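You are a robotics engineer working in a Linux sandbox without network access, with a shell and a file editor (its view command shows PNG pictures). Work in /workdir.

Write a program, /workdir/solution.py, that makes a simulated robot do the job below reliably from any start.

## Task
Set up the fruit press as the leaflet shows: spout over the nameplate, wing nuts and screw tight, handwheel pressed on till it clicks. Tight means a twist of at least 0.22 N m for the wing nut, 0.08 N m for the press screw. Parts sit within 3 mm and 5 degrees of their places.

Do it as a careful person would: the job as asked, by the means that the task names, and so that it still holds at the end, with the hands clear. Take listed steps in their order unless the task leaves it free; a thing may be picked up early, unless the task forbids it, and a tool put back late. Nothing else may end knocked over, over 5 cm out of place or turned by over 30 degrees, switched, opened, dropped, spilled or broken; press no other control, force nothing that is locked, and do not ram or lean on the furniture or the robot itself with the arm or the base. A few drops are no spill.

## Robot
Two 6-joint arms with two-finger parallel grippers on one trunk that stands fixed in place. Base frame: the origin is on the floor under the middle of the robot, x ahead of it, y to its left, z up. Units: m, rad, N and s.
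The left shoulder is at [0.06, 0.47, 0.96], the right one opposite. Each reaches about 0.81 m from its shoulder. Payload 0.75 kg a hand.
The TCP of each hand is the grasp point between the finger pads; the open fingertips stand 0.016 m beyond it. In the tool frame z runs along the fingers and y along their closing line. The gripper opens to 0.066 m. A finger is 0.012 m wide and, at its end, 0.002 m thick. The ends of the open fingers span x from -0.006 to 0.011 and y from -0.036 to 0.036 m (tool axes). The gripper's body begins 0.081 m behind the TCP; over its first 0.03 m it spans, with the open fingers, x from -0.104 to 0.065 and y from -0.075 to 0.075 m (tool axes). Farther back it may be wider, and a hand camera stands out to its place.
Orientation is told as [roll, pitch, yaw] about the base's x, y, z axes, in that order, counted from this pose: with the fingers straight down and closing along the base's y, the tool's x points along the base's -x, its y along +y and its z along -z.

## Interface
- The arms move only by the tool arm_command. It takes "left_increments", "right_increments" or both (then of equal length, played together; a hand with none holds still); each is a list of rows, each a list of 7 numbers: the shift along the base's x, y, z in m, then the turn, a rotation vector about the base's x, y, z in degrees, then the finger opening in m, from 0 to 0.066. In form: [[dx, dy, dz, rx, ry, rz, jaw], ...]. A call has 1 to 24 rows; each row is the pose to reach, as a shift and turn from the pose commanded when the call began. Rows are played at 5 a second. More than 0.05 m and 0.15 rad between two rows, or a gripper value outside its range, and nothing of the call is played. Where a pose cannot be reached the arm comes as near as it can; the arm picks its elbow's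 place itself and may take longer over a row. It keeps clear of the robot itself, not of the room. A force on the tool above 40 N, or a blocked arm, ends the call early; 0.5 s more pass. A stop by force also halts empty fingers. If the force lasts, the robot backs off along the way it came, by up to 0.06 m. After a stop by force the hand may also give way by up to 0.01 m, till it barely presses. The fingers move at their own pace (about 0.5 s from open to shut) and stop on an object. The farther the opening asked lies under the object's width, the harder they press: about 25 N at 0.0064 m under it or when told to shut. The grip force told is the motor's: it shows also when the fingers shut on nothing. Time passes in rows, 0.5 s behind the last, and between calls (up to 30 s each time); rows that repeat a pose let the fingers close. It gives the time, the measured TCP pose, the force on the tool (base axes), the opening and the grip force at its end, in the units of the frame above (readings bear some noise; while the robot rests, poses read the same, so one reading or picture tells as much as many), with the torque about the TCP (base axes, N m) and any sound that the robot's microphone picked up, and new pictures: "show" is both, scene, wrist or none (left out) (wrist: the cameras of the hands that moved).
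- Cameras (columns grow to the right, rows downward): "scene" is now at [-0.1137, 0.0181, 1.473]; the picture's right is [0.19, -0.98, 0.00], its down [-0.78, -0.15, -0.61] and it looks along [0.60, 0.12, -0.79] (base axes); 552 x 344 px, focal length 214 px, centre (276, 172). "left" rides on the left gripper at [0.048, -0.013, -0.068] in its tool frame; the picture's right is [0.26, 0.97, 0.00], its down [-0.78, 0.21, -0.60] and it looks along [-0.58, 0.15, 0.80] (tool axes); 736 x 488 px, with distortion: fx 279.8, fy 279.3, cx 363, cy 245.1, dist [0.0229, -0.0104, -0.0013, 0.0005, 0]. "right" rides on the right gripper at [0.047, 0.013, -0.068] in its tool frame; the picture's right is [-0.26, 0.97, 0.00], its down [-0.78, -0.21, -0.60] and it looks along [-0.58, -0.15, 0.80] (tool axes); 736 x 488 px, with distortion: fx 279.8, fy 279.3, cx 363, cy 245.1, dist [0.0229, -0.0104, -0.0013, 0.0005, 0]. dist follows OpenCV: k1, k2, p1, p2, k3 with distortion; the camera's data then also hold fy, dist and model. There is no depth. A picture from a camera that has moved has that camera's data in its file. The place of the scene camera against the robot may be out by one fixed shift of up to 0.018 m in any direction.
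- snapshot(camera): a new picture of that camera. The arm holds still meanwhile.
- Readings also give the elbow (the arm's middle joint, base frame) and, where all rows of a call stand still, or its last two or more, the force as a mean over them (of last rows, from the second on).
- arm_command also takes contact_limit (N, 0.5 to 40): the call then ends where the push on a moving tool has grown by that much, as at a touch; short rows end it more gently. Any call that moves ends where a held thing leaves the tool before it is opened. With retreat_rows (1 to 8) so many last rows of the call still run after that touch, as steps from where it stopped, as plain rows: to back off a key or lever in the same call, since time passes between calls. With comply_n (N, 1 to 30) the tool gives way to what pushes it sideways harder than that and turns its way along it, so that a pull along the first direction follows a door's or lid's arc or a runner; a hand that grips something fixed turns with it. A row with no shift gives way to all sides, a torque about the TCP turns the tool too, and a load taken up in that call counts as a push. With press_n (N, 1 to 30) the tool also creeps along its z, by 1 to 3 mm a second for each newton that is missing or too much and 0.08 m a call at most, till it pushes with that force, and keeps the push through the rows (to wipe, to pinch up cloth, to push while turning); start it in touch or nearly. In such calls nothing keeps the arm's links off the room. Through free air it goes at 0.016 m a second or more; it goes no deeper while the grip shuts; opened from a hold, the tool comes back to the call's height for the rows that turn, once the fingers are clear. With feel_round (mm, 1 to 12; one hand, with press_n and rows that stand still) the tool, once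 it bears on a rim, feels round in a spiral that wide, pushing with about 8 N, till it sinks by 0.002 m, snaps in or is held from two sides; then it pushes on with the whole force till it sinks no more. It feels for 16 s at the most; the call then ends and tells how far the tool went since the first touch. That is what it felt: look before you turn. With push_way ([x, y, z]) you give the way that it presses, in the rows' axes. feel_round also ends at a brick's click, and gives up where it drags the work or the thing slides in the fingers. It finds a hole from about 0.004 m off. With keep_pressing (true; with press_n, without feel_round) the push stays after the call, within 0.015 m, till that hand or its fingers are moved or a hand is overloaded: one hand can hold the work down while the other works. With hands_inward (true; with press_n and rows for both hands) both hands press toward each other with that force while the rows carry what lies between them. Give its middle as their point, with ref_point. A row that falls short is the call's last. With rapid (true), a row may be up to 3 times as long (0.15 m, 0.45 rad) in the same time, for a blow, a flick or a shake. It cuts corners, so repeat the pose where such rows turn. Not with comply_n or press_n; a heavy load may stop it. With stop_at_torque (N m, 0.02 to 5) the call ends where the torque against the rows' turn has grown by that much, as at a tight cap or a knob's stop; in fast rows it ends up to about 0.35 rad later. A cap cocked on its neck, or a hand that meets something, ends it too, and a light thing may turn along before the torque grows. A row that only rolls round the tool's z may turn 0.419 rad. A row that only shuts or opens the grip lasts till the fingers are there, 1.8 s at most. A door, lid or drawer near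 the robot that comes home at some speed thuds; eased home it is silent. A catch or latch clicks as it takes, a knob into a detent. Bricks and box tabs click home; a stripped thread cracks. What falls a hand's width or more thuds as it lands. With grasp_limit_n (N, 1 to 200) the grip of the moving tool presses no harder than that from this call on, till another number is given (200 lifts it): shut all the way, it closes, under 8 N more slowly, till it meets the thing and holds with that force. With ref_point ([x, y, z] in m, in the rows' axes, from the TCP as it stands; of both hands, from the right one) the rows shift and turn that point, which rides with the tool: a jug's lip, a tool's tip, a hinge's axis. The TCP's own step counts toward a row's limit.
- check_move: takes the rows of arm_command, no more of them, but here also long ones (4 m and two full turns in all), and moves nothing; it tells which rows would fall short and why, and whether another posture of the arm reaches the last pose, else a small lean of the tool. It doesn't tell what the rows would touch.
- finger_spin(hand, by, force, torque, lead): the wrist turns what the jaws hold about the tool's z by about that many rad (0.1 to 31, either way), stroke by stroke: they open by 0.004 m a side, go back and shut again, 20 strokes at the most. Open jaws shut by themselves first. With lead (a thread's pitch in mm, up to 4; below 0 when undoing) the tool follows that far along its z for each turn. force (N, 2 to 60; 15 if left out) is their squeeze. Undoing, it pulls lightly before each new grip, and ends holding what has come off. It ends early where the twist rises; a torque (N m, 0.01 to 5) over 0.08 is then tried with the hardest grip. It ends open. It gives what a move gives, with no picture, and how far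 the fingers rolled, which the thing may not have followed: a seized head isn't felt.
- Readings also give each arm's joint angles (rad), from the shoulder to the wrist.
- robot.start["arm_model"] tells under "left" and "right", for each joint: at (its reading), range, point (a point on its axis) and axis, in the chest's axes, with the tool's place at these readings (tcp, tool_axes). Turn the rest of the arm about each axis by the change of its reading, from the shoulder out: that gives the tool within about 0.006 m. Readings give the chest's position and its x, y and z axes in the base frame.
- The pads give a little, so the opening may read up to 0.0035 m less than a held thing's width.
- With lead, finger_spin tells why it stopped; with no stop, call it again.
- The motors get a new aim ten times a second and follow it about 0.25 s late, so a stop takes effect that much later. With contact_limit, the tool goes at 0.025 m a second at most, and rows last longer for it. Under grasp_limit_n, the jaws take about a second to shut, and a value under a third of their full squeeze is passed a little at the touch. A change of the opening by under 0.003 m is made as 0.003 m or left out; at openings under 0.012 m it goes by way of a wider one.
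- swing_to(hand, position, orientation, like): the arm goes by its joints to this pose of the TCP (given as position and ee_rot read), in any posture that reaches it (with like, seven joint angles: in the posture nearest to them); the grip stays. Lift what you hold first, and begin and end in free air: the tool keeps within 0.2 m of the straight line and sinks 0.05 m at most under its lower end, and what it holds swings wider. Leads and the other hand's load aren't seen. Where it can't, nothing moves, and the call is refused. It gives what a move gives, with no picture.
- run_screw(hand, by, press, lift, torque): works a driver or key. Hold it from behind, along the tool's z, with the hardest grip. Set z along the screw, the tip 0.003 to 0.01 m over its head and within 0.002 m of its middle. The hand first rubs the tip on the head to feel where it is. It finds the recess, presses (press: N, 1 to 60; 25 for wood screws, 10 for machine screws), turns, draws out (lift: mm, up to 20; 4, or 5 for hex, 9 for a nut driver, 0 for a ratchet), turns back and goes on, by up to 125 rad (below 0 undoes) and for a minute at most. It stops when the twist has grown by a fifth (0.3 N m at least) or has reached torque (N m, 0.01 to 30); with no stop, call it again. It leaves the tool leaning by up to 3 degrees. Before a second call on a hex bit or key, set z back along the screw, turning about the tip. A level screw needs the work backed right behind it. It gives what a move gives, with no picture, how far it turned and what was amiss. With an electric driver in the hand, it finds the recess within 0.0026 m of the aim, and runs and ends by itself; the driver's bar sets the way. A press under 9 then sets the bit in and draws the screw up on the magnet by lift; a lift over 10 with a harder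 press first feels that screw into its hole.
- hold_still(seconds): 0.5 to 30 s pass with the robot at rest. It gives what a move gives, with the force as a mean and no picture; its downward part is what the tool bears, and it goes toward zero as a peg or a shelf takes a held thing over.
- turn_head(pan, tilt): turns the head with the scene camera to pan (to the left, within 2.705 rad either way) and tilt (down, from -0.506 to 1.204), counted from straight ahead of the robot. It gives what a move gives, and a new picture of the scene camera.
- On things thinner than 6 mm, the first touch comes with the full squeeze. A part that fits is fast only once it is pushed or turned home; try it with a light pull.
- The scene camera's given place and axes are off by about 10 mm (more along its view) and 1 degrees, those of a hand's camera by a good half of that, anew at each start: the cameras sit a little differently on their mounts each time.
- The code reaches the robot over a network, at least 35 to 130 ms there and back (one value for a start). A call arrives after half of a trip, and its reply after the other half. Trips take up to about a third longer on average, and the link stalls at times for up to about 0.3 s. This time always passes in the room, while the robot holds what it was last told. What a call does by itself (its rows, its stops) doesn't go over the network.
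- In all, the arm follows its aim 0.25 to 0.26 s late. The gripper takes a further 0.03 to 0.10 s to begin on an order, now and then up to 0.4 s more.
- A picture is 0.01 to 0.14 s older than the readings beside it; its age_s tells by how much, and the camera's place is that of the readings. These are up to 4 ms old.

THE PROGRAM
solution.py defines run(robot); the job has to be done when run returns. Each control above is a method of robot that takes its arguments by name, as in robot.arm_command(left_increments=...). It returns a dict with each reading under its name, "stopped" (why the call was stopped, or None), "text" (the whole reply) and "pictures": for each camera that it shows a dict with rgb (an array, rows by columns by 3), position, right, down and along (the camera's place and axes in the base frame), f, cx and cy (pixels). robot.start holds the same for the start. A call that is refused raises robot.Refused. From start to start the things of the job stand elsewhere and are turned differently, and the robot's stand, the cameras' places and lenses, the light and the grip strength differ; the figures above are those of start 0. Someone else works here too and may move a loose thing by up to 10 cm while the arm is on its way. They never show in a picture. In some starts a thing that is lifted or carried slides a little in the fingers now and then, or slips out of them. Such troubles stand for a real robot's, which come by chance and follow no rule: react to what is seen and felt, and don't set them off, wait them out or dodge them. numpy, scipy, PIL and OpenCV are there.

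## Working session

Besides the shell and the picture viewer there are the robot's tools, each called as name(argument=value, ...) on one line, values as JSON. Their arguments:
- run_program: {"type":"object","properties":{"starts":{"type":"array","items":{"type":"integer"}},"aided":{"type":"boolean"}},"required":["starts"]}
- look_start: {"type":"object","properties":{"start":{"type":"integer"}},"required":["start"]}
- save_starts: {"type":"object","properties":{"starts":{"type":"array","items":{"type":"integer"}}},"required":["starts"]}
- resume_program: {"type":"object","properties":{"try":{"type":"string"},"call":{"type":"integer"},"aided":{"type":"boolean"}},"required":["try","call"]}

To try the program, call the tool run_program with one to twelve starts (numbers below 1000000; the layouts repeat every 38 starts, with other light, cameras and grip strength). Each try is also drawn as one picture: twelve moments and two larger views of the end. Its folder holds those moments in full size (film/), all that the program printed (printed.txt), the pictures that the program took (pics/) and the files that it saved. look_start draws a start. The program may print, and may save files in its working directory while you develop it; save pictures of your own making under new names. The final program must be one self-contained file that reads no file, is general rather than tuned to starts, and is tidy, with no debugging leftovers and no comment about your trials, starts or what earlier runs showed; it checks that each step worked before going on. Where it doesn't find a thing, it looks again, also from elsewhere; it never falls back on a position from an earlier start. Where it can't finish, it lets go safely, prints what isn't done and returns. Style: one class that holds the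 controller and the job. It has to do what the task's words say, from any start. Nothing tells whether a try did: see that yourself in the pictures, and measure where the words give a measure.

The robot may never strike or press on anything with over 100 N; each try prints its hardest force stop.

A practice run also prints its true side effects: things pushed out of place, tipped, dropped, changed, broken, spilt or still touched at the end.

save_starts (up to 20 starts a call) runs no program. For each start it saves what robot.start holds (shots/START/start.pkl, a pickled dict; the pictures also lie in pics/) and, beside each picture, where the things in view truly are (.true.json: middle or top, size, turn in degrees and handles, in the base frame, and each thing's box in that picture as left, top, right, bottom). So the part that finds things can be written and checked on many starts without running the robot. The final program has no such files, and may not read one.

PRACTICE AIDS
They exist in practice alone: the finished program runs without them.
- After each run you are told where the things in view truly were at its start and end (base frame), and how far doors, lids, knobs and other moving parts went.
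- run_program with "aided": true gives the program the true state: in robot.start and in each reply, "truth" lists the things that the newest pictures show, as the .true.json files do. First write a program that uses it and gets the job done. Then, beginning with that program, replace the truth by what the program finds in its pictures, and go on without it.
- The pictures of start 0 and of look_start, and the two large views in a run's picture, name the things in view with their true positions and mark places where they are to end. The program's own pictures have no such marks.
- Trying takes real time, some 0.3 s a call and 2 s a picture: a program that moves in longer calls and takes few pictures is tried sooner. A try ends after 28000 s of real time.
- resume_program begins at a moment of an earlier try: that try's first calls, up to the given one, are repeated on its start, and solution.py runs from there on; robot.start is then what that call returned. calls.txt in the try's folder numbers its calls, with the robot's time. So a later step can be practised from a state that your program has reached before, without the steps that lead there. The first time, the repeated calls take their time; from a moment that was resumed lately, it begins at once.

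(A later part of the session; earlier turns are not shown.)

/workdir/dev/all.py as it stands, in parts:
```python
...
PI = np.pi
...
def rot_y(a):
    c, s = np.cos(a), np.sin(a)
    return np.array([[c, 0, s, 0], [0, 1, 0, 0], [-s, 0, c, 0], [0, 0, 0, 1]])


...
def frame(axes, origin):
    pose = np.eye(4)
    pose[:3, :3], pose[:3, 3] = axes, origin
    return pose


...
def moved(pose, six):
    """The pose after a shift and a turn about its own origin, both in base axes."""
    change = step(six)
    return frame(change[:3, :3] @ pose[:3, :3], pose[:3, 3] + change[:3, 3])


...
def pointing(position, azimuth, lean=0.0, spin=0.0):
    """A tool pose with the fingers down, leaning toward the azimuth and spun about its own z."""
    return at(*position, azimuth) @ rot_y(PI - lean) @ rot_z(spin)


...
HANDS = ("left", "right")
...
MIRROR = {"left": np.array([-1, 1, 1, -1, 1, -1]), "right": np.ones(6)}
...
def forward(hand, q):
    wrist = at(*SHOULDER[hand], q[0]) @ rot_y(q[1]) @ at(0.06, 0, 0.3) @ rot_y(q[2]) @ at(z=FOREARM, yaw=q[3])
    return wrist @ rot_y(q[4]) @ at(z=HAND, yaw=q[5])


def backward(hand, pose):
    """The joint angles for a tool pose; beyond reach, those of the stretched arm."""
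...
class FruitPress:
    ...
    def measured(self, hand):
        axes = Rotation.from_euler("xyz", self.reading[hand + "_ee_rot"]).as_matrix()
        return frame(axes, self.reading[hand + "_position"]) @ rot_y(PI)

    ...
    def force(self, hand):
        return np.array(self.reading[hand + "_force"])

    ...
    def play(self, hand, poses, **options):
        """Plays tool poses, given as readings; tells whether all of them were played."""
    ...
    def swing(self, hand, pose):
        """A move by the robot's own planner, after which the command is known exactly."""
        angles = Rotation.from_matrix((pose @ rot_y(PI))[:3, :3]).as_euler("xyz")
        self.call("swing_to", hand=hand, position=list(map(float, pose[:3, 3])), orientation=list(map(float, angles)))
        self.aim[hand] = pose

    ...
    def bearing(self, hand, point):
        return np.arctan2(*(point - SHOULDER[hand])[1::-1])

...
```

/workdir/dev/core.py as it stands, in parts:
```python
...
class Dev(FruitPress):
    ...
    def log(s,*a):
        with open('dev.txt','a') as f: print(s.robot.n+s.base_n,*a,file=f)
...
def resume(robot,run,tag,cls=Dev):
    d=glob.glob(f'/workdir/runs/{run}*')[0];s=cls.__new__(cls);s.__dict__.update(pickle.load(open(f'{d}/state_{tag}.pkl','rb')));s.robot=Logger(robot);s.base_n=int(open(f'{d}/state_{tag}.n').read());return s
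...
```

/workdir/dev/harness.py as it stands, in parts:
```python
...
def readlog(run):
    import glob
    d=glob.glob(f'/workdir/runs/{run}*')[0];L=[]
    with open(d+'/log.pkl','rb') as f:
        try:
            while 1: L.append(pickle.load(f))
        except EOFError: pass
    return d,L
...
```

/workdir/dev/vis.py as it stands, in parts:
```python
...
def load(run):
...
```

```bash
cd /workdir; cat runs/015_start18/dev.txt | cut -c1-230
```

```text
83 PLAN bag right 0.71 lean 6.0
85 sight right bag 0.97 101 1.1 True [ 0.5 -1.2 -1.2]
87 sight right bag 0.91 98 0.3 True [ 0.1  0.1 -0.1]
88 settle True 1 [ 1.1  0.2  9.7  0.1 -0.1 -0.1] -> [-0.5 -0.9 -1.7 -0.   0.  -0. ]
91 descend 3 [-1.  -0.1 -0.2  0.2  0.3  0.4] [0.6 0.6 0.9]
92 settle True 1 [-1.  -0.1 -0.2  0.2  0.3  0.4] -> [ 0.4 -0.8 -0.4 -0.1 -0.1 -0.2]
95 hold bag 0.96 67 [-0.1  0.6  0.3  1.2  0.3  0. ] w 0.017
96 STOP arm_command stopped in row 6 (right hand): the held thing left the tool; the commanded pose is now the measured one ['heard: thud', 'stopped in row 6 (right hand): the held thing left the tool; the commanded pose is now th
96 TROUBLE bag the arm was stopped on its way
99 REFIND {'name': 'apple pulp bag', 'centre': [0.501, -0.267, 0.77], 'size': [0.08, 0.08, 0.06], 'yaw': -98.0, 'tilt': 0, 'foot_top_z': [0.74, 0.8]}
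99 PLAN bag right 0.72 lean 6.0
101 sight right bag 0.96 101 0.6 True [ 0.8 -1.3 -0.4]
103 sight right bag 0.88 98 0.4 True [ 0.2  0.1 -0. ]
104 settle True 1 [-1.7 -1.7  4.1  0.   0.5  0.3] -> [ 0.3 -0.5 -0.1 -0.  -0.2 -0.1]
107 descend 3 [-0.6  0.6 -0.7  0.3 -0.   0.1] [1.  0.3 2.2]
107 settle True 0 [-0.6  0.6 -0.7  0.3 -0.   0.1] -> [-0.6  0.6 -0.7  0.3 -0.   0.1]
110 hold bag 0.99 67 [ 0.2  0.8  0.2  2.2 -0.2  0. ] w 0.017
112 hold bag 0.96 68 [ 0.  -0.1  0.   0.  -0.   0. ] w 0.017
112 sight right base 0.84 330 0.5 True [-0.2 -0.2  0.1]
112 sight right basket 0.67 93 0.3 True [0.  0.  0.1]
122 descend 10 [-0.3 -0.4 -0.7 -0.1  0.   0. ] [-2.1 -2.8 -1.3]
123 hold bag 0.99 67 [-0.  0.  0. -0.  0.  0.] w 0.017
123 sight right base 0.88 306 0.3 True [ 0.1  0.1 -0.1]
123 sight right basket 0.74 91 0.4 True [0.  0.  0.1]
126 descend 3 [-1.3  0.1 -1.9 -0.1  0.1 -0.1] [-3.2 -4.1 -3. ]
131 settle False 5 [-1.3  0.1 -1.9 -0.1  0.1 -0.1] -> [ 0.5  1.2  2.2  0.3 -0.4 -0.6]
140 descend 9 [ 0.   1.4  3.6 -0.1 -0.7 -0. ] [-4.8 -4.7  6.5]
141 hold bag 0.88 44 [-0.1  0.3 -0.1 -0.9  0.4  0. ] w 0.017
141 before release [-1.6  0.5  1.5 -0.2  0.6  0. ]
145 sight right base 0.9 277 0.4 True [ 0.  -0.3 -0.1]
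145 sight right bag 0.87 85 1.2 True [-1.3 -0.4 -1.5]
145 SEATED bag [-0.8 -0.6  0.  -0.7 -0.5  0. ]
146 MARK bag
146 PLAN plate left 1.5 lean 18.0
148 sight left plate 0.85 130 0.7 True [ 2.1 -1.8 -0. ]
150 sight left plate 0.83 135 0.3 True [0.1 0.  0. ]
151 settle True 1 [-0.5 -1.   8.3 -0.3  0.4 -0.5] -> [ 0.1  0.8 -0.4  0.2 -0.3  0.2]
154 descend 3 [-1.   1.2  0.6  0.3  0.2  0.4] [-0.1  0.6  1.1]
155 settle True 1 [-1.   1.2  0.6  0.3  0.2  0.4] -> [-0.7 -0.1 -0.8  0.1  0.3 -0.6]
158 hold plate 0.89 106 [-0.1  0.   0.3  0.4  0.3 -0. ] w 0.0411
161 hold plate 0.84 106 [ 0.2 -0.2 -0.1 -0.8 -0.8 -0. ] w 0.0411
161 sight left base 0.91 120 1.1 True [ 0.5 -1.   0.1]
161 sight left basket 0.57 41 0.3 True [ 0.   0.1 -0. ]
164 descend 3 [ 0.9  0.5 -1.7  0.3  0.2  0.3] [-1.3  0.6 -1. ]
165 hold plate 0.8 106 [-0.   0.1 -0.1  0.4 -0.   0. ] w 0.0411
165 sight left base 0.86 108 0.8 True [ 0.3 -0.2  0.2]
165 sight left basket 0.57 49 0.3 True [0. 0. 0.]
167 descend 2 [-0.9  0.7 -2.4  0.5  0.4 -0.1] [-3.1  3.7 -1.3]
172 settle False 5 [-0.9  0.7 -2.4  0.5  0.4 -0.1] -> [ 2.1 -1.3 -2.8 -0.3 -0.2  0.3]
180 descend 8 [-0.8  1.4  1.2  0.2  0.1  0.2] [-1.9  2.5 10.3]
181 hold plate 0.68 80 [ 0.2  0.1  0.5  0.8  0.3 -0. ] w 0.0411
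181 before release [ 0.6 -1.3 -0.2  0.6  0.2  0.2]
185 sight left base 0.88 162 0.9 True [ 0.6 -0.4 -0.1]
185 sight left plate 0.9 111 1.4 True [-0.9 -2.8  0.4]
185 SEATED plate [ 2.   1.2  0.2  0.1 -0.1  0.2]
186 MARK plate
186 PLAN block left 1.09 lean 18.0
188 sight left block 0.85 106 1.7 True [ 1.1 -0.4 -1.8]
190 sight left block 0.92 106 1.3 True [0.  0.5 0.9]
191 settle True 1 [-0.5 -0.2  6.1  0.   0.3 -0.3] -> [ 0.8 -0.1 -0.4  0.2  0.1  0.2]
194 descend 3 [ 0.4  0.9  0.7  0.1 -0.3 -0. ] [-0.3  0.6  2.4]
194 settle True 0 [ 0.4  0.9  0.7  0.1 -0.3 -0. ] -> [ 0.4  0.9  0.7  0.1 -0.3 -0. ]
197 hold block 0.79 99 [-0.6 -1.2 -0.5  0.6  0.6  0. ] w 0.0481
198 STOP arm_command stopped in row 4 (left hand): the held thing left the tool; the commanded pose is now the measured one ['stopped in row 4 (left hand): the held thing left the tool; the commanded pose is now the measured one']
198 TROUBLE block the arm was stopped on its way
201 REFIND {'name': 'thrust block', 'centre': [0.311, 0.24, 0.753], 'size': [0.05, 0.05, 0.026], 'yaw': -10.0, 'tilt': 0, 'foot_top_z': [0.74, 0.766]}
201 PLAN block left 0.99 lean 18.0
203 sight left block 0.92 106 0.9 True [ 2.8  0.4 -0.7]
205 sight left block 0.97 106 0.4 True [-0.2 -0.1 -0.1]
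208 settle False 3 [-2.8 -0.4  8.1 -0.  -0.1 -0.4] -> [-2.3  0.1  2.2  0.5  0.4 -0.3]
213 descend 5 [-1.6  3.  -0.   0.9  0.6 -0.3] [-0.7 -0.4  0.5]
215 settle False 2 [-1.6  3.  -0.   0.9  0.6 -0.3] -> [-0.7  7.7  0.3  2.2  0.1  0.4]
218 hold block 0.92 102 [-1.  -0.9  0.4  0.1  0.4  0. ] w 0.0481
220 hold block 0.86 101 [ 0.1  0.  -0.9  1.1 -2.1  0. ] w 0.0481
220 sight left base 0.93 67 1.0 True [ 0.3 -0.8  0.8]
220 sight left plate 0.88 57 0.8 True [ 0.3 -0.3 -0.2]
222 descend 2 [ -0.5   0.7 -10.2   0.5   0.7  -0.1] [ 5.1 -6.9  0.2]
223 hold block 0.89 102 [-0.2 -0.1  0.1 -0.   0.1 -0. ] w 0.0481
223 sight left base 0.93 46 0.7 True [ 0.3 -0.   0.2]
223 sight left plate 0.68 37 0.6 True [-0.1 -0.2 -0.1]
223 descend 0 [-0.7  0.8 -0.1  0.5  0.7 -0.1] [ 5.1 -6.9  0.2]
228 settle False 5 [-0.7  0.8 -0.1  0.5  0.7 -0.1] -> [ 3.4  2.4  1.6  0.3 -0.9  0.4]
249 descend 21 [ 0.5 -0.9  1.3 -0.2 -0.  -0.2] [-5.1  6.5  7.3]
250 hold block 0.85 102 [ 0.2  0.2  0.1 -0.1  0.4 -0. ] w 0.0481
250 before release [ 1.4  0.7 -0.6 -0.2  0.1 -0.2]
254 sight left base 0.89 138 0.5 True [ 0.  -0.3  0. ]
254 sight left block 0.81 106 0.2 True [-0.1  0.3 -0.1]
254 SEATED block [ 1.   0.6 -0.7 -0.2  0.3 -0.2]
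255 MARK block
255 PLAN beam right 1.12 lean 12.0
257 sight right beam 0.91 156 0.5 True [0.5 0.9 0.4]
259 sight right beam 0.88 154 0.4 True [ 0.2  0.  -0.2]
262 settle False 3 [ 0.6  2.2 10.7  0.6 -0.5  0.3] -> [ 3.3  1.3  9.4  0.9 -0.5  0. ]
265 descend 3 [-3.4 -1.9 -0.2 -0.3  0.3  1. ] [1.1 1.3 2. ]
267 settle False 2 [-3.4 -1.9 -0.2 -0.3  0.3  1. ] -> [ 3.  -3.9 -1.7 -0.3 -0.1 -0.4]
270 hold beam 0.8 155 [-0.5 -0.  -0.2  0.1  0.9 -0.2] w 0.0318
272 hold beam 0.84 155 [ 0.1  0.  -2.3 -0.2 -0.6 -0.1] w 0.0318
272 sight right base 0.87 46 0.5 True [-0.4 -0.3  0.1]
275 descend 3 [-0.7  0.5 -2.2 -0.   0.2  0.1] [ 6.4  6.6 -1.9]
276 hold beam 0.85 155 [-0.1  0.  -0.   0.2  0.   0. ] w 0.0318
276 sight right base 1.0 25 0.3 True [-0.1  0.   0.2]
278 descend 2 [-1.5  1.7  0.3  0.6  0.4  0.3] [ 5.5  6.2 -2.9]
283 settle False 5 [-1.5  1.7  0.3  0.6  0.4  0.3] -> [-0.1 -0.2 -0.3 -0.2 -0.  -0.4]
285 descend 2 [-1.1  2.4 37.4  0.9 -0.1  0.5] [-2.1 -0.9  7.9]
286 hold beam 0.83 155 [ 0.1 -0.  -0.1 -0.1 -0.8 -0.1] w 0.0318
286 before release [-2.5 -1.4 35.4 -0.1  0.1  0.4]
290 sight right base 0.93 46 0.8 True [ 0.1 -0.4  0.6]
290 sight right beam 0.93 156 0.4 True [-0.  -0.1 -0.6]
290 SEATED beam [-2.4 -1.4 34.9  0.4  0.   0.4]
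291 MARK beam
```

View /workdir/runs/015_start18/film.png

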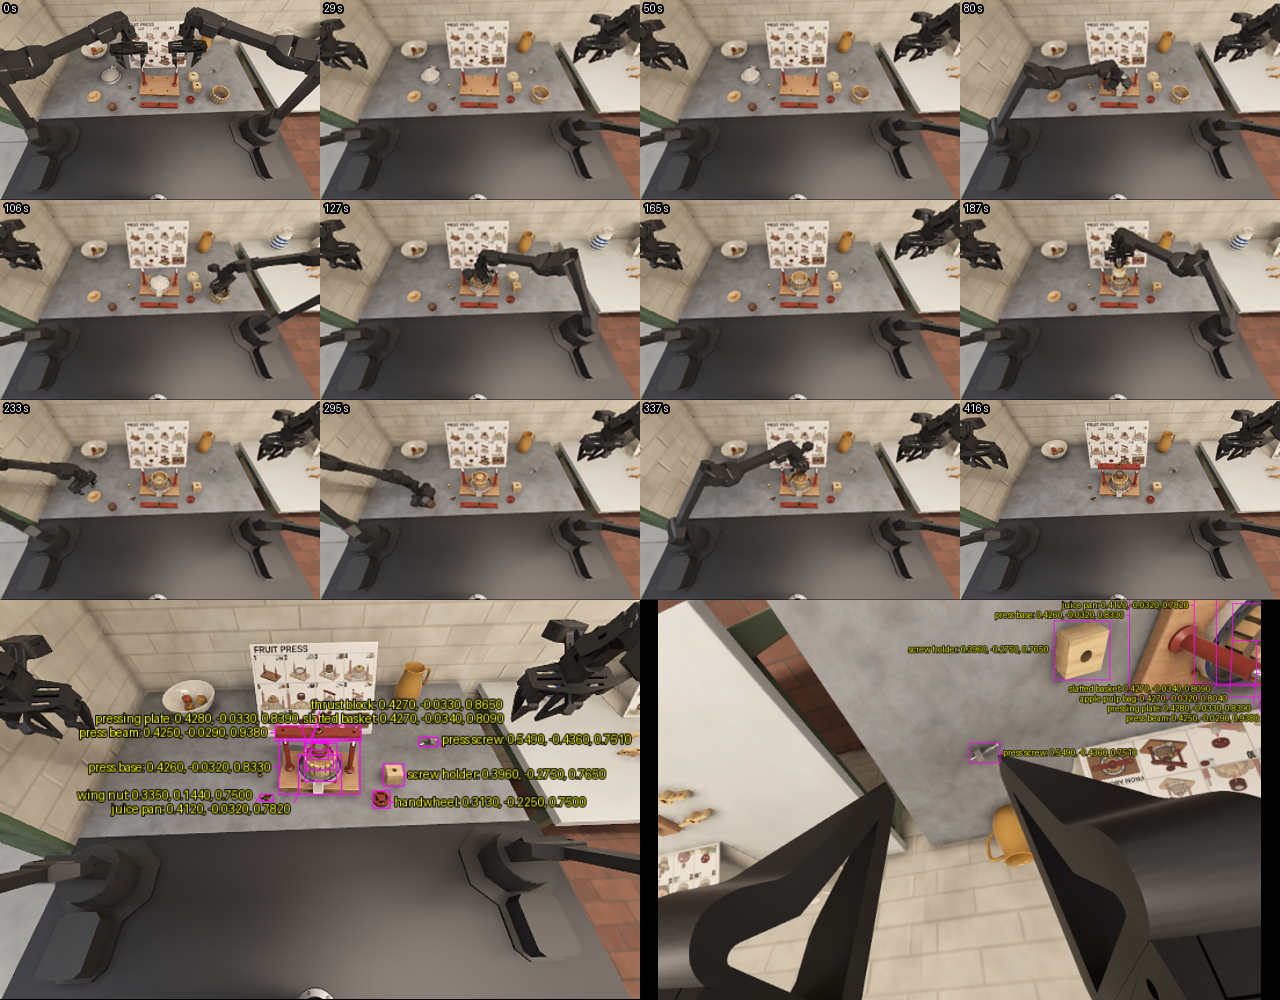

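```bash
cd /workdir; cat > dev/lag.py <<'E'
import sys; sys.path.insert(0,'/workdir/dev')
from core import *
def meas(r,h): return frame(Rotation.from_euler('xyz',r[h+'_ee_rot']).as_matrix(),r[h+'_position'])@rot_y(PI)
def trace(run,aim=None,n0=0):
    d,L=readlog(run);out=[];aim=dict(aim) if aim else {h:meas(L[0][2],h) for h in HANDS}
    for n,(name,kw,r) in enumerate(L):
        if name=='swing_to': aim[kw['hand']]=frame(Rotation.from_euler('xyz',kw['orientation']).as_matrix(),kw['position'])@rot_y(PI)
        if name!='arm_command': continue
        for h in HANDS:
            if h+'_increments' in kw:
                rows=kw[h+'_increments'];row=np.array(rows[-1]);aim[h]=moved(aim[h],np.r_[row[:3],np.radians(row[3:6])])
                if r['stopped'] or 'out of reach' in r['text']: aim[h]=meas(r,h)
                out.append(Record(n=n+n0,h=h,c=backward(h,aim[h]),q=backward(h,meas(r,h)),qr=np.delete(r[h+'_joint angles'],2)*MIRROR[h],rows=len(rows),f=np.array(r[h+'_force']),t=np.array(r[h+'_ft_torque']),w=r[h+'_gripper_width']))
    return out
def state(run,tag):
    d=glob.glob(f'/workdir/runs/{run}*')[0];return pickle.load(open(f'{d}/state_{tag}.pkl','rb')),int(open(f'{d}/state_{tag}.n').read())
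def table(T,a,b):
    np.set_printoptions(precision=2,suppress=True,linewidth=200,sign=' ',floatmode='fixed');last={}
    for t in T:
        p=last.get(t.h,t);last[t.h]=t
        if a<=t.n<=b: print(t.n,t.h[0],t.rows,'dc',np.degrees(t.c-p.c),'dq',np.degrees(t.q-p.q),'lag',np.degrees(t.c-t.q))
if __name__=='__main__':
    S,n0=state('014','basket');T=trace('015',S['aim'],n0)
    table(T,203,250);table(T,257,286)
E
python3 dev/lag.py | sed 's/  */ /g'
```

```text
204 l 4 dc [ 0.80 4.26 2.33 3.39 -6.84 -3.82] dq [ 0.32 4.06 2.73 3.93 -6.92 -4.47] lag [ 0.68 0.05 1.48 0.33 -2.90 -0.41]
206 l 3 dc [ 0.44 1.61 -2.53 0.87 -1.13 -1.04] dq [ 0.67 1.97 -1.98 0.73 -1.32 -0.77] lag [ 0.45 -0.31 0.94 0.48 -2.71 -0.67]
207 l 3 dc [-0.76 -1.24 1.70 0.28 3.02 -0.38] dq [-0.70 -0.33 1.28 0.42 2.54 -0.54] lag [ 0.38 -1.22 1.35 0.35 -2.22 -0.51]
208 l 2 dc [ 0.46 -0.38 0.38 -0.99 -2.01 1.23] dq [ 0.18 -0.38 0.27 -1.13 -1.35 1.32] lag [ 0.67 -1.21 1.47 0.48 -2.88 -0.60]
209 l 3 dc [ 0.29 3.52 0.26 2.73 -2.98 -3.31] dq [ 0.38 2.08 0.53 2.27 -3.40 -3.06] lag [ 0.59 0.23 1.19 0.94 -2.47 -0.85]
210 l 3 dc [-0.09 2.66 -2.20 2.72 -1.34 -2.86] dq [-0.02 2.96 -1.84 2.06 -0.82 -2.17] lag [ 0.51 -0.08 0.83 1.60 -2.99 -1.53]
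211 l 2 dc [-0.06 0.10 1.58 1.19 -0.83 -1.26] dq [-0.02 -0.09 1.20 1.71 -1.27 -1.55] lag [ 0.47 0.11 1.21 1.08 -2.54 -1.24]
212 l 2 dc [-0.04 0.29 0.37 -1.49 3.07 0.07] dq [ 0.02 0.22 0.32 -1.08 2.55 -0.32] lag [ 0.41 0.18 1.25 0.67 -2.02 -0.85]
213 l 2 dc [-0.10 0.14 0.06 0.74 -2.23 1.32] dq [-0.02 0.14 0.05 -0.10 -1.40 1.78] lag [ 0.33 0.18 1.26 1.51 -2.85 -1.31]
214 l 2 dc [-0.04 0.02 -0.01 0.81 -0.86 -1.36] dq [-0.01 0.07 -0.03 1.03 -1.18 -1.35] lag [ 0.29 0.13 1.28 1.29 -2.53 -1.32]
215 l 2 dc [-0.04 0.01 0.02 -0.02 2.98 -0.21] dq [-0.09 0.06 0.04 0.25 2.49 -0.21] lag [ 0.35 0.08 1.25 1.01 -2.04 -1.31]
216 l 2 dc [ 0.00 0.00 0.00 0.00 0.00 0.00] dq [-0.01 -0.01 0.04 -0.00 0.04 -0.01] lag [ 0.35 0.10 1.22 1.02 -2.08 -1.30]
217 l 5 dc [ 0.00 -6.61 -2.09 -5.53 6.71 6.79] dq [-0.10 -5.36 -1.61 -5.25 7.03 6.26] lag [ 0.45 -1.16 0.74 0.73 -2.40 -0.77]
219 l 21 dc [ -2.51 30.49 -82.29 -28.62 32.47 93.21] dq [ -2.67 30.83 -83.55 -27.01 32.09 92.18] lag [ 0.61 -1.50 2.00 -0.88 -2.01 0.26]
221 l 2 dc [ 0.22 3.58 -5.24 -1.89 4.35 1.43] dq [ 0.23 3.52 -5.22 -1.31 3.83 0.98] lag [ 0.60 -1.45 1.97 -1.46 -1.49 0.71]
222 l 2 dc [ 0.01 -1.01 3.23 -0.66 -2.11 0.51] dq [ 0.10 -0.12 3.66 -0.97 -2.63 0.62] lag [ 0.51 -2.33 1.54 -1.15 -0.97 0.61]
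224 l 2 dc [-0.09 -0.60 1.29 1.61 -1.49 -0.99] dq [ 0.04 -0.20 1.24 1.43 -1.27 -0.35] lag [ 0.38 -2.74 1.59 -0.97 -1.19 -0.03]
225 l 2 dc [-0.61 -0.40 0.02 -1.05 -0.17 0.05] dq [-0.54 -0.24 0.03 -0.68 -0.30 -0.54] lag [ 0.31 -2.90 1.59 -1.35 -1.06 0.56]
226 l 2 dc [ 0.41 -0.09 0.17 -0.35 -0.12 0.57] dq [ 0.22 -0.21 0.31 -0.44 -0.25 0.46] lag [ 0.50 -2.78 1.45 -1.26 -0.93 0.67]
227 l 2 dc [ 0.19 0.10 -2.39 0.08 1.28 0.12] dq [ 0.20 0.20 -2.32 -0.04 1.20 0.26] lag [ 0.49 -2.89 1.38 -1.14 -0.84 0.52]
228 l 2 dc [-0.01 -0.14 2.00 1.36 -0.84 -0.74] dq [ 0.07 -0.50 2.46 1.11 -1.21 -0.51] lag [ 0.40 -2.53 0.92 -0.89 -0.47 0.29]
229 l 3 dc [-0.09 2.53 0.31 -0.97 -0.51 0.32] dq [ 0.01 1.07 -0.72 -0.65 0.48 0.02] lag [ 0.31 -1.07 1.95 -1.21 -1.46 0.59]
230 l 2 dc [-0.10 -1.51 2.07 -0.30 -2.28 0.24] dq [-0.24 -0.34 2.40 -0.31 -2.60 0.25] lag [ 0.45 -2.24 1.62 -1.21 -1.13 0.58]
231 l 3 dc [ 0.14 1.91 0.15 0.03 -0.33 -0.08] dq [ 0.04 -0.04 0.36 -0.03 -0.56 0.14] lag [ 0.55 -0.29 1.41 -1.15 -0.90 0.36]
232 l 2 dc [ 0.10 0.22 -2.32 0.06 1.22 -0.69] dq [ 0.05 0.91 -1.87 -0.00 1.32 -0.50] lag [ 0.59 -0.99 0.95 -1.09 -1.00 0.17]
233 l 2 dc [ 0.04 -1.97 1.71 0.06 -1.13 0.29] dq [ 0.07 -0.21 0.59 -0.04 -0.67 -0.00] lag [ 0.57 -2.74 2.07 -0.99 -1.46 0.46]
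234 l 2 dc [-0.02 -0.47 1.17 0.11 -0.54 0.28] dq [ 0.07 -0.49 0.94 -0.02 -0.69 0.33] lag [ 0.48 -2.73 2.30 -0.87 -1.31 0.42]
235 l 2 dc [-0.09 0.01 0.21 1.09 1.63 -0.05] dq [-0.26 -0.38 0.55 1.25 0.91 -0.05] lag [ 0.64 -2.34 1.96 -1.03 -0.58 0.42]
236 l 2 dc [ 0.17 2.23 -3.09 -1.15 -0.67 0.02] dq [ 0.33 1.09 -2.54 -1.01 0.27 -0.02] lag [ 0.48 -1.20 1.41 -1.17 -1.52 0.45]
237 l 2 dc [-0.74 -1.78 2.11 -0.12 -0.86 0.04] dq [-0.03 -0.57 1.80 -0.20 -1.52 -0.02] lag [-0.24 -2.41 1.72 -1.09 -0.86 0.52]
238 l 2 dc [-0.14 -0.13 0.41 0.09 1.53 0.03] dq [-0.18 -0.45 0.61 0.06 1.22 -0.05] lag [-0.20 -2.09 1.51 -1.06 -0.56 0.60]
239 l 2 dc [ 0.04 1.92 -2.50 0.00 -0.68 0.10] dq [-0.11 0.52 -1.44 -0.03 -0.68 -0.06] lag [-0.05 -0.69 0.46 -1.03 -0.55 0.75]
240 l 2 dc [ 0.30 -1.78 1.10 0.05 0.84 0.15] dq [ 0.01 -0.25 1.09 0.08 -0.05 0.41] lag [ 0.25 -2.21 0.47 -1.06 0.34 0.50]
241 l 2 dc [ 0.15 0.06 0.13 -0.05 0.03 -0.85] dq [-0.03 0.11 -0.30 0.03 1.02 -0.72] lag [ 0.43 -2.27 0.90 -1.14 -0.65 0.37]
242 l 2 dc [ 0.17 -0.04 0.46 -0.08 -1.02 0.47] dq [ 0.10 -0.08 0.09 -0.12 -0.77 0.17] lag [ 0.50 -2.22 1.26 -1.10 -0.90 0.67]
243 l 2 dc [ 0.07 0.02 0.28 0.05 -0.15 0.29] dq [-0.01 -0.06 0.22 0.12 -0.21 -0.00] lag [ 0.58 -2.14 1.33 -1.17 -0.84 0.96]
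244 l 2 dc [ 0.08 0.08 0.09 -0.06 0.03 0.29] dq [ 0.01 -0.11 0.22 -0.05 -0.20 0.63] lag [ 0.65 -1.95 1.19 -1.18 -0.61 0.62]
245 l 2 dc [ 0.08 1.64 -2.07 -0.03 0.98 -1.05] dq [ 0.28 0.37 -1.19 -0.19 0.71 -0.74] lag [ 0.45 -0.68 0.31 -1.02 -0.35 0.31]
246 l 2 dc [-0.76 -1.77 1.01 1.30 -0.41 0.41] dq [-0.37 -0.05 0.07 1.10 0.06 0.25] lag [ 0.07 -2.41 1.24 -0.82 -0.82 0.47]
247 l 2 dc [ 0.17 -0.16 0.92 -0.93 -0.45 0.18] dq [ 0.01 -0.02 0.00 -0.34 0.06 0.03] lag [ 0.23 -2.55 2.16 -1.40 -1.34 0.62]
248 l 2 dc [ 0.16 -0.14 0.91 -0.59 -0.52 0.15] dq [ 0.14 -0.27 1.08 -0.56 -0.78 0.02] lag [ 0.25 -2.42 1.99 -1.43 -1.07 0.75]
249 l 3 dc [ 0.02 2.09 -0.06 -0.02 0.11 0.11] dq [ 0.07 0.20 -0.35 -0.22 0.13 0.43] lag [ 0.20 -0.54 2.28 -1.23 -1.09 0.42]
258 r 4 dc [ 0.03 3.84 0.04 -0.37 -3.35 0.40] dq [ 0.10 3.61 0.02 -0.43 -3.84 0.18] lag [ 0.30 1.07 -1.17 -1.11 0.12 1.31]
260 r 3 dc [-0.09 1.19 1.22 1.44 -0.93 0.00] dq [ 0.02 1.47 0.36 1.08 -0.60 0.22] lag [ 0.19 0.79 -0.32 -0.74 -0.21 1.10]
261 r 4 dc [-0.40 -2.87 -0.66 -0.85 -0.00 -1.40] dq [-0.45 -1.36 0.18 -0.44 -0.44 -1.45] lag [ 0.23 -0.71 -1.15 -1.16 0.22 1.14]
262 r 2 dc [ 0.33 1.08 -0.39 -0.42 0.43 1.25] dq [ 0.05 -0.02 -0.37 -0.36 0.54 0.91] lag [ 0.51 0.39 -1.17 -1.22 0.11 1.47]
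263 r 3 dc [ 0.28 1.76 0.05 0.06 -1.14 0.17] dq [ 0.28 1.05 0.03 -0.00 -1.73 0.02] lag [ 0.51 1.10 -1.16 -1.16 0.69 1.63]
264 r 2 dc [ 0.00 1.68 0.09 1.48 -1.04 -0.05] dq [ 0.07 1.78 -0.02 1.09 -0.66 0.23] lag [ 0.44 1.00 -1.04 -0.77 0.32 1.35]
265 r 3 dc [-0.07 1.37 1.09 -0.61 -1.48 -2.06] dq [ 0.05 1.51 0.62 -0.13 -1.10 -1.89] lag [ 0.32 0.85 -0.58 -1.25 -0.06 1.18]
266 r 2 dc [-0.54 0.26 -0.48 -0.44 -0.27 1.21] dq [-0.63 0.17 0.05 -0.33 -0.63 0.80] lag [ 0.41 0.94 -1.12 -1.35 0.30 1.59]
267 r 2 dc [ 0.51 0.07 -0.54 -0.11 0.39 0.42] dq [ 0.06 0.07 -0.15 -0.36 0.23 0.52] lag [ 0.86 0.94 -1.51 -1.09 0.46 1.48]
268 r 2 dc [ 0.00 0.00 0.00 0.00 0.00 0.00] dq [ 0.25 -0.01 -0.05 -0.31 0.09 0.39] lag [ 0.61 0.95 -1.46 -0.78 0.37 1.10]
269 r 5 dc [ 0.00 -6.40 -0.18 -0.60 3.80 0.78] dq [ 0.07 -4.24 -0.10 -0.36 4.02 0.43] lag [ 0.54 -1.21 -1.54 -1.03 0.15 1.44]
271 r 14 dc [-14.38 4.71 -45.95 -0.44 43.14 -8.99] dq [-14.36 3.96 -47.17 -0.39 43.96 -8.40] lag [ 0.52 -0.46 -0.32 -1.08 -0.67 0.86]
273 r 3 dc [-0.10 0.04 2.69 1.41 -1.66 -1.92] dq [ 0.01 0.13 2.56 0.92 -2.20 -1.49] lag [ 0.41 -0.55 -0.18 -0.59 -0.13 0.43]
274 r 2 dc [-0.11 -1.69 2.28 -0.66 -1.48 0.29] dq [-0.02 -0.07 0.84 -0.23 -0.29 0.19] lag [ 0.32 -2.17 1.26 -1.02 -1.32 0.54]
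275 r 2 dc [-0.09 -0.13 1.60 -0.44 -1.35 0.09] dq [-0.06 0.01 2.13 -0.25 -1.84 -0.02] lag [ 0.30 -2.31 0.73 -1.21 -0.84 0.65]
277 r 2 dc [-0.08 -0.04 1.23 -0.01 -1.27 -0.90] dq [ 0.01 -0.01 1.29 -0.47 -1.30 -0.63] lag [ 0.21 -2.33 0.67 -0.75 -0.81 0.38]
278 r 2 dc [-0.08 -0.01 0.35 1.31 -0.39 0.44] dq [-0.13 -0.05 0.31 1.27 -0.42 0.05] lag [ 0.26 -2.29 0.70 -0.70 -0.78 0.76]
279 r 2 dc [ 0.05 0.04 -1.60 -0.81 1.15 0.41] dq [-0.03 -0.09 -0.11 -0.39 0.40 0.29] lag [ 0.34 -2.16 -0.79 -1.13 -0.03 0.88]
280 r 3 dc [ 0.08 1.83 -0.24 -0.42 0.02 0.14] dq [ 0.01 0.09 -0.99 -0.76 0.60 0.54] lag [ 0.40 -0.42 -0.04 -0.79 -0.61 0.48]
281 r 2 dc [ 0.07 0.04 1.00 1.24 -0.84 -1.02] dq [ 0.04 0.10 0.63 0.74 -0.88 -0.97] lag [ 0.43 -0.48 0.33 -0.30 -0.56 0.43]
282 r 2 dc [ 0.03 -0.07 0.06 -0.41 1.08 0.58] dq [-0.00 -0.05 0.37 0.22 0.83 0.03] lag [ 0.46 -0.50 0.01 -0.92 -0.30 0.98]
283 r 2 dc [ 0.03 -0.01 0.04 -0.62 -0.82 0.49] dq [ 0.10 0.03 -0.04 -0.86 -0.69 1.04] lag [ 0.39 -0.54 0.09 -0.69 -0.42 0.43]
284 r 2 dc [-0.08 0.04 1.29 1.06 -1.40 -1.25] dq [-0.01 0.06 0.94 0.80 -1.26 -1.19] lag [ 0.32 -0.56 0.44 -0.43 -0.57 0.38]
285 r 2 dc [-0.06 0.05 1.19 -0.51 -1.05 0.37] dq [-0.03 -0.35 0.73 0.10 -0.83 -0.10] lag [ 0.29 -0.16 0.90 -1.03 -0.79 0.85]
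```

```bash
cd /workdir; cat > /tmp/a.py <<'E'
import sys; sys.path.insert(0,'/workdir/dev')
from lag import *
T=trace('014');table(T,22,95)
E
python3 /tmp/a.py | sed 's/  */ /g'
```

```text
22 l 17 dc [-19.70 82.41 -63.59 0.17 -7.93 -72.50] dq [-19.66 81.97 -61.80 0.19 -8.47 -72.29] lag [-0.02 -0.27 -1.60 0.01 0.40 -0.06]
24 l 3 dc [-0.14 3.76 -1.98 -0.27 -2.45 -0.17] dq [-0.05 3.77 -2.01 -0.18 -2.56 -0.10] lag [-0.11 -0.28 -1.57 -0.08 0.51 -0.12]
26 l 3 dc [-0.07 0.45 2.03 -0.03 -1.01 -0.11] dq [ 0.02 0.69 0.60 -0.10 -0.53 0.01] lag [-0.20 -0.51 -0.15 -0.01 0.03 -0.25]
27 l 3 dc [-0.09 1.38 0.27 0.06 -1.92 -0.10] dq [-0.09 1.60 -0.10 0.07 -1.11 -0.14] lag [-0.20 -0.74 0.22 -0.02 -0.78 -0.20]
28 l 2 dc [-0.00 0.27 0.42 -0.02 -1.13 0.04] dq [-0.05 0.21 0.39 0.04 -1.35 -0.06] lag [-0.15 -0.68 0.24 -0.08 -0.56 -0.10]
29 l 2 dc [ 0.05 0.15 0.03 -0.04 0.84 0.07] dq [-0.02 -0.06 0.72 -0.01 -0.17 0.00] lag [-0.08 -0.48 -0.45 -0.10 0.45 -0.03]
30 l 2 dc [ 0.06 0.34 -0.70 -0.03 0.17 0.07] dq [-0.00 0.22 -0.29 -0.04 0.63 0.02] lag [-0.02 -0.35 -0.86 -0.09 -0.02 0.03]
31 l 2 dc [ 0.07 0.02 -0.41 0.00 -0.54 0.07] dq [-0.02 0.32 -0.82 0.03 -0.11 -0.04] lag [ 0.07 -0.66 -0.45 -0.11 -0.45 0.14]
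32 l 2 dc [ 0.00 0.00 0.00 0.00 0.00 0.00] dq [ 0.05 -0.09 0.19 -0.06 -0.45 0.07] lag [ 0.02 -0.57 -0.64 -0.05 0.00 0.07]
33 l 4 dc [ 0.00 -4.23 -0.50 0.02 3.27 -0.06] dq [-0.02 -2.51 -0.15 -0.05 2.99 0.07] lag [ 0.04 -2.29 -0.99 0.02 0.28 -0.06]
35 l 24 dc [-32.14 -20.43 2.63 1.98 8.27 123.41] dq [-32.15 -20.62 2.59 1.96 8.31 123.25] lag [ 0.06 -2.11 -0.94 0.04 0.23 0.10]
36 l 12 dc [-4.72 16.58 -0.60 0.31 -4.99 18.22] dq [-4.74 14.82 -0.02 0.35 -4.96 18.11] lag [ 0.07 -0.35 -1.52 -0.00 0.20 0.21]
38 l 3 dc [-0.45 0.62 2.70 0.54 -3.18 -1.83] dq [-0.17 0.84 1.51 0.37 -2.72 -1.64] lag [-0.20 -0.56 -0.34 0.17 -0.26 0.02]
40 l 2 dc [-0.10 0.65 0.38 0.05 -1.62 -0.09] dq [-0.21 0.83 0.56 0.20 -1.87 -0.08] lag [-0.09 -0.74 -0.52 0.02 -0.00 0.01]
41 l 2 dc [ 0.31 0.03 -0.07 -0.25 -0.07 -0.05] dq [ 0.03 0.17 -0.25 -0.19 0.56 -0.02] lag [ 0.18 -0.88 -0.34 -0.04 -0.64 -0.03]
42 l 2 dc [ 0.08 -0.10 0.20 0.05 -0.69 -0.02] dq [ 0.07 -0.04 0.36 0.06 -1.27 -0.13] lag [ 0.20 -0.94 -0.50 -0.04 -0.06 0.08]
43 l 2 dc [ 0.01 -1.20 -0.20 0.02 0.90 0.08] dq [ 0.12 0.16 -0.51 0.01 1.46 0.12] lag [ 0.09 -2.29 -0.18 -0.04 -0.62 0.04]
44 l 2 dc [-0.11 -0.19 0.37 -0.01 -0.92 -0.02] dq [ 0.01 -0.15 0.18 -0.10 -0.74 0.04] lag [-0.02 -2.34 0.01 0.05 -0.79 -0.02]
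45 l 2 dc [-0.11 -0.09 0.17 0.10 -0.12 -0.07] dq [-0.01 -0.06 0.17 -0.02 -0.55 -0.01] lag [-0.12 -2.37 0.01 0.17 -0.36 -0.08]
46 l 3 dc [-0.10 2.51 0.27 0.14 -0.45 -0.10] dq [-0.11 0.93 0.33 0.21 -0.63 -0.33] lag [-0.11 -0.80 -0.05 0.10 -0.18 0.15]
47 l 2 dc [ 0.01 0.48 0.22 -0.06 -0.92 0.18] dq [ 0.06 0.14 0.11 -0.04 -0.47 0.58] lag [-0.15 -0.45 0.06 0.07 -0.63 -0.25]
48 l 2 dc [-0.04 0.37 0.13 -0.03 -0.52 -0.39] dq [ 0.01 0.02 0.01 -0.02 -0.14 -0.21] lag [-0.21 -0.09 0.18 0.06 -1.00 -0.43]
50 l 2 dc [ 0.00 0.00 0.00 0.00 0.00 0.00] dq [-0.01 -0.02 0.05 0.06 -0.00 -0.03] lag [-0.20 -0.07 0.14 0.00 -1.00 -0.41]
51 l 5 dc [ 0.00 -3.99 -1.88 -0.03 4.19 0.10] dq [ 0.00 -2.19 -0.28 0.02 2.68 -0.10] lag [-0.20 -1.87 -1.46 -0.05 0.51 -0.21]
52 l 5 dc [-0.01 -2.73 -4.06 -0.11 6.58 0.74] dq [-0.03 -2.60 -4.35 -0.09 7.05 0.37] lag [-0.18 -2.00 -1.16 -0.07 0.04 0.16]
54 l 23 dc [ 57.34 -77.06 64.00 -2.63 4.40 -67.27] dq [ 56.73 -78.43 62.81 -2.56 4.38 -67.45] lag [ 0.44 -0.62 0.02 -0.14 0.07 0.34]
55 r 10 dc [ 24.96 27.29 20.22 -0.03 -35.74 -1.43] dq [ 25.06 26.43 20.37 -0.07 -35.45 -1.08] lag [ 0.05 0.17 -0.22 0.05 -0.06 -0.07]
57 r 3 dc [-0.08 3.60 1.64 0.15 -4.86 0.04] dq [ 0.00 3.95 1.46 0.16 -4.89 -0.12] lag [-0.03 -0.18 -0.04 0.03 -0.02 0.09]
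59 r 2 dc [-0.07 1.17 0.55 -0.01 -1.99 0.18] dq [ 0.01 0.90 0.70 0.14 -2.22 0.07] lag [-0.11 0.09 -0.18 -0.12 0.21 0.20]
60 r 3 dc [-0.08 2.82 0.59 -0.14 -3.27 0.10] dq [-0.15 2.77 0.56 0.01 -3.05 0.16] lag [-0.04 0.13 -0.16 -0.27 -0.02 0.14]
61 r 2 dc [ 0.07 2.64 0.58 -0.15 -3.15 -0.07] dq [ 0.00 2.82 0.56 -0.27 -3.27 0.10] lag [ 0.03 -0.05 -0.13 -0.15 0.10 -0.03]
62 r 2 dc [ 0.07 0.39 0.13 0.10 -0.68 -0.13] dq [ 0.05 0.45 0.07 0.01 -0.64 -0.14] lag [ 0.05 -0.11 -0.08 -0.07 0.06 -0.02]
63 r 2 dc [ 0.02 -0.04 0.06 0.08 0.23 0.01] dq [ 0.02 0.04 0.01 -0.01 0.07 0.03] lag [ 0.05 -0.19 -0.02 0.02 0.22 -0.04]
64 r 2 dc [ 0.00 0.00 0.00 0.00 0.00 0.00] dq [-0.01 0.00 0.03 0.00 -0.03 -0.01] lag [ 0.06 -0.19 -0.05 0.02 0.26 -0.03]
65 r 4 dc [-0.00 -6.32 -2.03 -0.03 6.88 0.04] dq [-0.01 -5.10 -1.13 0.03 6.74 -0.02] lag [ 0.07 -1.41 -0.96 -0.04 0.40 0.03]
67 r 24 dc [ 27.71 39.00 -72.43 -0.23 34.49 -61.22] dq [ 27.78 38.29 -73.96 -0.21 35.66 -61.24] lag [ 0.00 -0.70 0.58 -0.07 -0.77 0.06]
69 r 2 dc [-0.09 0.18 2.14 0.07 -2.64 -0.06] dq [ 0.00 0.13 2.38 0.03 -2.84 -0.01] lag [-0.09 -0.66 0.34 -0.02 -0.57 0.01]
70 r 2 dc [-0.09 0.22 -0.03 0.04 -0.18 -0.03] dq [-0.13 0.24 0.04 0.05 -0.18 -0.14] lag [-0.05 -0.67 0.26 -0.03 -0.58 0.13]
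72 r 2 dc [ 0.02 0.53 0.61 0.06 -1.27 0.07] dq [ 0.04 0.56 0.61 -0.05 -1.27 0.05] lag [-0.07 -0.71 0.27 0.08 -0.58 0.15]
73 r 2 dc [-0.02 0.09 0.13 0.11 -0.25 0.03] dq [-0.04 -0.01 0.26 0.11 -0.56 0.21] lag [-0.05 -0.60 0.13 0.08 -0.27 -0.04]
74 r 2 dc [ 0.02 0.08 -1.04 0.00 0.77 -0.18] dq [-0.01 0.01 0.05 0.05 0.03 0.08] lag [-0.02 -0.53 -0.96 0.03 0.47 -0.30]
75 r 2 dc [ 0.03 0.60 1.15 -0.05 -1.38 -0.27] dq [ 0.06 0.52 0.33 -0.08 -0.76 -0.32] lag [-0.05 -0.46 -0.15 0.05 -0.16 -0.25]
76 r 2 dc [-0.03 0.57 0.36 0.02 -0.85 0.05] dq [ 0.00 0.71 0.09 0.00 -0.80 0.00] lag [-0.08 -0.60 0.12 0.08 -0.21 -0.20]
77 r 2 dc [-0.03 0.08 0.43 0.02 -0.44 0.06] dq [ 0.03 0.00 0.45 -0.03 -0.50 0.03] lag [-0.14 -0.52 0.10 0.13 -0.15 -0.18]
79 r 2 dc [ 0.00 0.00 0.00 0.00 0.00 0.00] dq [ 0.02 -0.07 0.11 -0.11 -0.12 0.00] lag [-0.16 -0.45 -0.01 0.24 -0.03 -0.18]
80 r 4 dc [ 0.00 -3.26 -2.43 -0.00 3.67 0.00] dq [-0.02 -1.61 -1.33 0.13 3.19 -0.11] lag [-0.15 -2.10 -1.11 0.10 0.45 -0.07]
81 r 5 dc [ 0.02 -2.65 -4.74 -0.33 7.14 0.10] dq [-0.00 -2.91 -4.36 -0.19 7.04 0.05] lag [-0.13 -1.84 -1.49 -0.04 0.54 -0.02]
83 r 21 dc [-52.35 -67.14 54.31 0.52 3.10 62.76] dq [-52.38 -68.43 53.12 0.45 3.78 62.69] lag [-0.10 -0.55 -0.30 0.03 -0.13 0.05]
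84 r 14 dc [ 25.21 57.57 -24.61 -0.58 -27.65 3.20] dq [ 25.00 57.13 -23.54 -0.37 -28.04 3.10] lag [ 0.11 -0.12 -1.37 -0.17 0.26 0.15]
86 r 4 dc [-0.39 3.13 2.15 -0.06 -4.30 -0.10] dq [-0.10 3.22 0.98 -0.13 -4.20 -0.02] lag [-0.17 -0.21 -0.20 -0.10 0.16 0.07]
88 r 2 dc [-0.07 0.76 0.17 0.06 -1.11 -0.05] dq [-0.03 0.88 -0.00 -0.15 -0.76 0.13] lag [-0.22 -0.33 -0.02 0.11 -0.19 -0.11]
89 r 3 dc [-0.04 1.51 0.70 0.20 -2.14 -0.17] dq [-0.06 1.46 0.91 0.09 -2.37 -0.17] lag [-0.20 -0.28 -0.24 0.22 0.04 -0.10]
90 r 2 dc [ 0.02 0.85 -0.02 0.10 -1.00 0.02] dq [-0.02 0.85 -0.07 0.05 -0.79 0.18] lag [-0.16 -0.29 -0.19 0.27 -0.17 -0.26]
91 r 2 dc [ 0.04 0.15 0.07 0.05 -0.15 -0.15] dq [-0.05 -0.01 0.16 0.18 -0.26 -0.28] lag [-0.07 -0.13 -0.28 0.14 -0.06 -0.12]
92 r 2 dc [ 0.09 0.22 -0.07 -0.37 0.04 0.36] dq [-0.03 0.21 0.04 -0.14 -0.13 0.01] lag [ 0.04 -0.12 -0.38 -0.09 0.11 0.23]
93 r 2 dc [ 0.00 0.00 0.00 0.00 0.00 0.00] dq [ 0.07 -0.01 -0.01 -0.01 0.02 0.07] lag [-0.03 -0.11 -0.37 -0.08 0.09 0.16]
94 r 5 dc [ 0.00 -4.84 -1.37 0.00 4.24 -0.01] dq [-0.00 -2.83 -0.72 -0.21 4.25 0.36] lag [-0.02 -2.13 -1.02 0.14 0.08 -0.21]
```

```bash
cd /workdir; cat > solution.py <<'E'
import sys; sys.path.insert(0,'/workdir/dev')
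from exp import *
def run(robot):
    s=resume(robot,'015','block');h='left'
    P=pointing((.43,.07,1.0),s.bearing(h,np.array([.43,.07,1.])),.1)
    s.swing(h,P);q0=backward(h,P)
    def go(q,hold=1,tag=''):
        s.play(h,[forward(h,q)]*hold);s.log(tag,'lag',np.degrees(backward(h,s.aim[h])-backward(h,s.measured(h))).round(2),'q',np.degrees(backward(h,s.measured(h))-q0).round(2),s.force(h))
    for k in range(3): go(q0,1,'rest')
    for j,a in((4,1),(4,-1),(2,1.5),(2,-1.5),(1,2),(1,-2)):
        q=q0.copy();q[j]+=np.radians(a)
        for k in range(4): go(q,1,f'step {j} {a}')
        for k in range(2): go(q0,1,f'back')
    for j,d in((4,.15),(4,-.15),(2,.2),(2,-.2)):
        q=backward(h,s.aim[h])
        for k in range(10): q[j]+=np.radians(d);go(q,2,f'ramp {j} {d}')
    rng=np.random.default_rng(0);amp=np.radians([.3,1.3,.8,.4,.5,.4])
    for k in range(10):
        go(q0+rng.normal(size=6)*.025,2,'away')
        s.play(h,[forward(h,q0+amp*(1-i/8)*(-1)**i) for i in range(8) for _ in range(2)]);go(q0,2,'dither')
E
```

```text
(no output)
```

resume_program(try="runs/015_start18", call=255, aided=true)

```text
start 18: the program crashed; ended at 448 s after 88 calls; force stops 2, the hardest at 54 N; side effects: none; picture: runs/016_start18/film.png
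truly, at the start (base frame, m): press base middle [0.426, -0.032, 0.833], turned -95.0 degrees; juice pan middle [0.551, 0.318, 0.752], turned 83.0 degrees; slatted basket middle [0.321, -0.402, 0.775], turned 116.0 degrees; apple pulp bag middle [0.491, -0.27, 0.77], turned -98.0 degrees; pressing plate middle [0.364, 0.401, 0.763], turned -83.0 degrees; thrust block middle [0.279, 0.267, 0.753], turned 10.0 degrees; press beam middle [0.28, -0.022, 0.752], turned -94.0 degrees; wing nut middle [0.431, 0.173, 0.75], turned -161.0 degrees; wing nut middle [0.335, 0.144, 0.75], turned -70.0 degrees; press screw middle [0.549, -0.436, 0.751], turned 102.0 degrees; handwheel middle [0.313, -0.225, 0.75], turned -46.0 degrees; screw holder middle [0.396, -0.275, 0.765], turned -90.0 degrees; fruit press leaflet middle [0.707, -0.029, 0.873], turned -91.0 degrees
truly, at the end (base frame, m): press base middle [0.426, -0.03, 0.833], turned -95.0 degrees; juice pan middle [0.411, -0.031, 0.782], turned -95.0 degrees; slatted basket middle [0.421, -0.02, 0.812], turned -162.0 degrees; pressing plate middle [0.425, -0.025, 0.865], turned -168.0 degrees; thrust block middle [0.486, 0.044, 0.786], turned -113.0 degrees; press beam middle [0.28, -0.022, 0.752], turned -94.0 degrees; wing nut middle [0.431, 0.173, 0.75], turned -161.0 degrees; wing nut middle [0.335, 0.144, 0.75], turned -70.0 degrees; press screw middle [0.549, -0.436, 0.751], turned 102.0 degrees; handwheel middle [0.313, -0.225, 0.75], turned -46.0 degrees; fruit press leaflet middle [0.707, -0.029, 0.873], turned -91.0 degrees; screw holder middle [0.396, -0.275, 0.765], turned -90.0 degrees
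Traceback (most recent call last):
  File "solution.py", line 20, in run
    s.play(h,[forward(h,q0+amp*(1-i/8)*(-1)**i) for i in range(8) for _ in range(2)]);go(q0,2,'dither')
    ~~~~~~^^^^^^^^^^^^^^^^^^^^^^^^^^^^^^^^^^^^^^^^^^^^^^^^^^^^^^^^^^^^^^^^^^^^^^^^^^^
  File "/workdir/dev/all.py", line 675, in play
    reply = self.call("arm_command", **{hand + "_increments": rows}, **options)
  File "/workdir/dev/core.py", line 43, in call
    r=super().call(name,**k)
  File "/workdir/dev/all.py", line 545, in call
    reply = getattr(self.robot, name)(**arguments)
  File "/workdir/dev/harness.py", line 14, in f
    r=getattr(s._r,name)(**kw);s._note(name,kw,r);return r
Refused: row 1 steps farther than a row can; nothing moved
```

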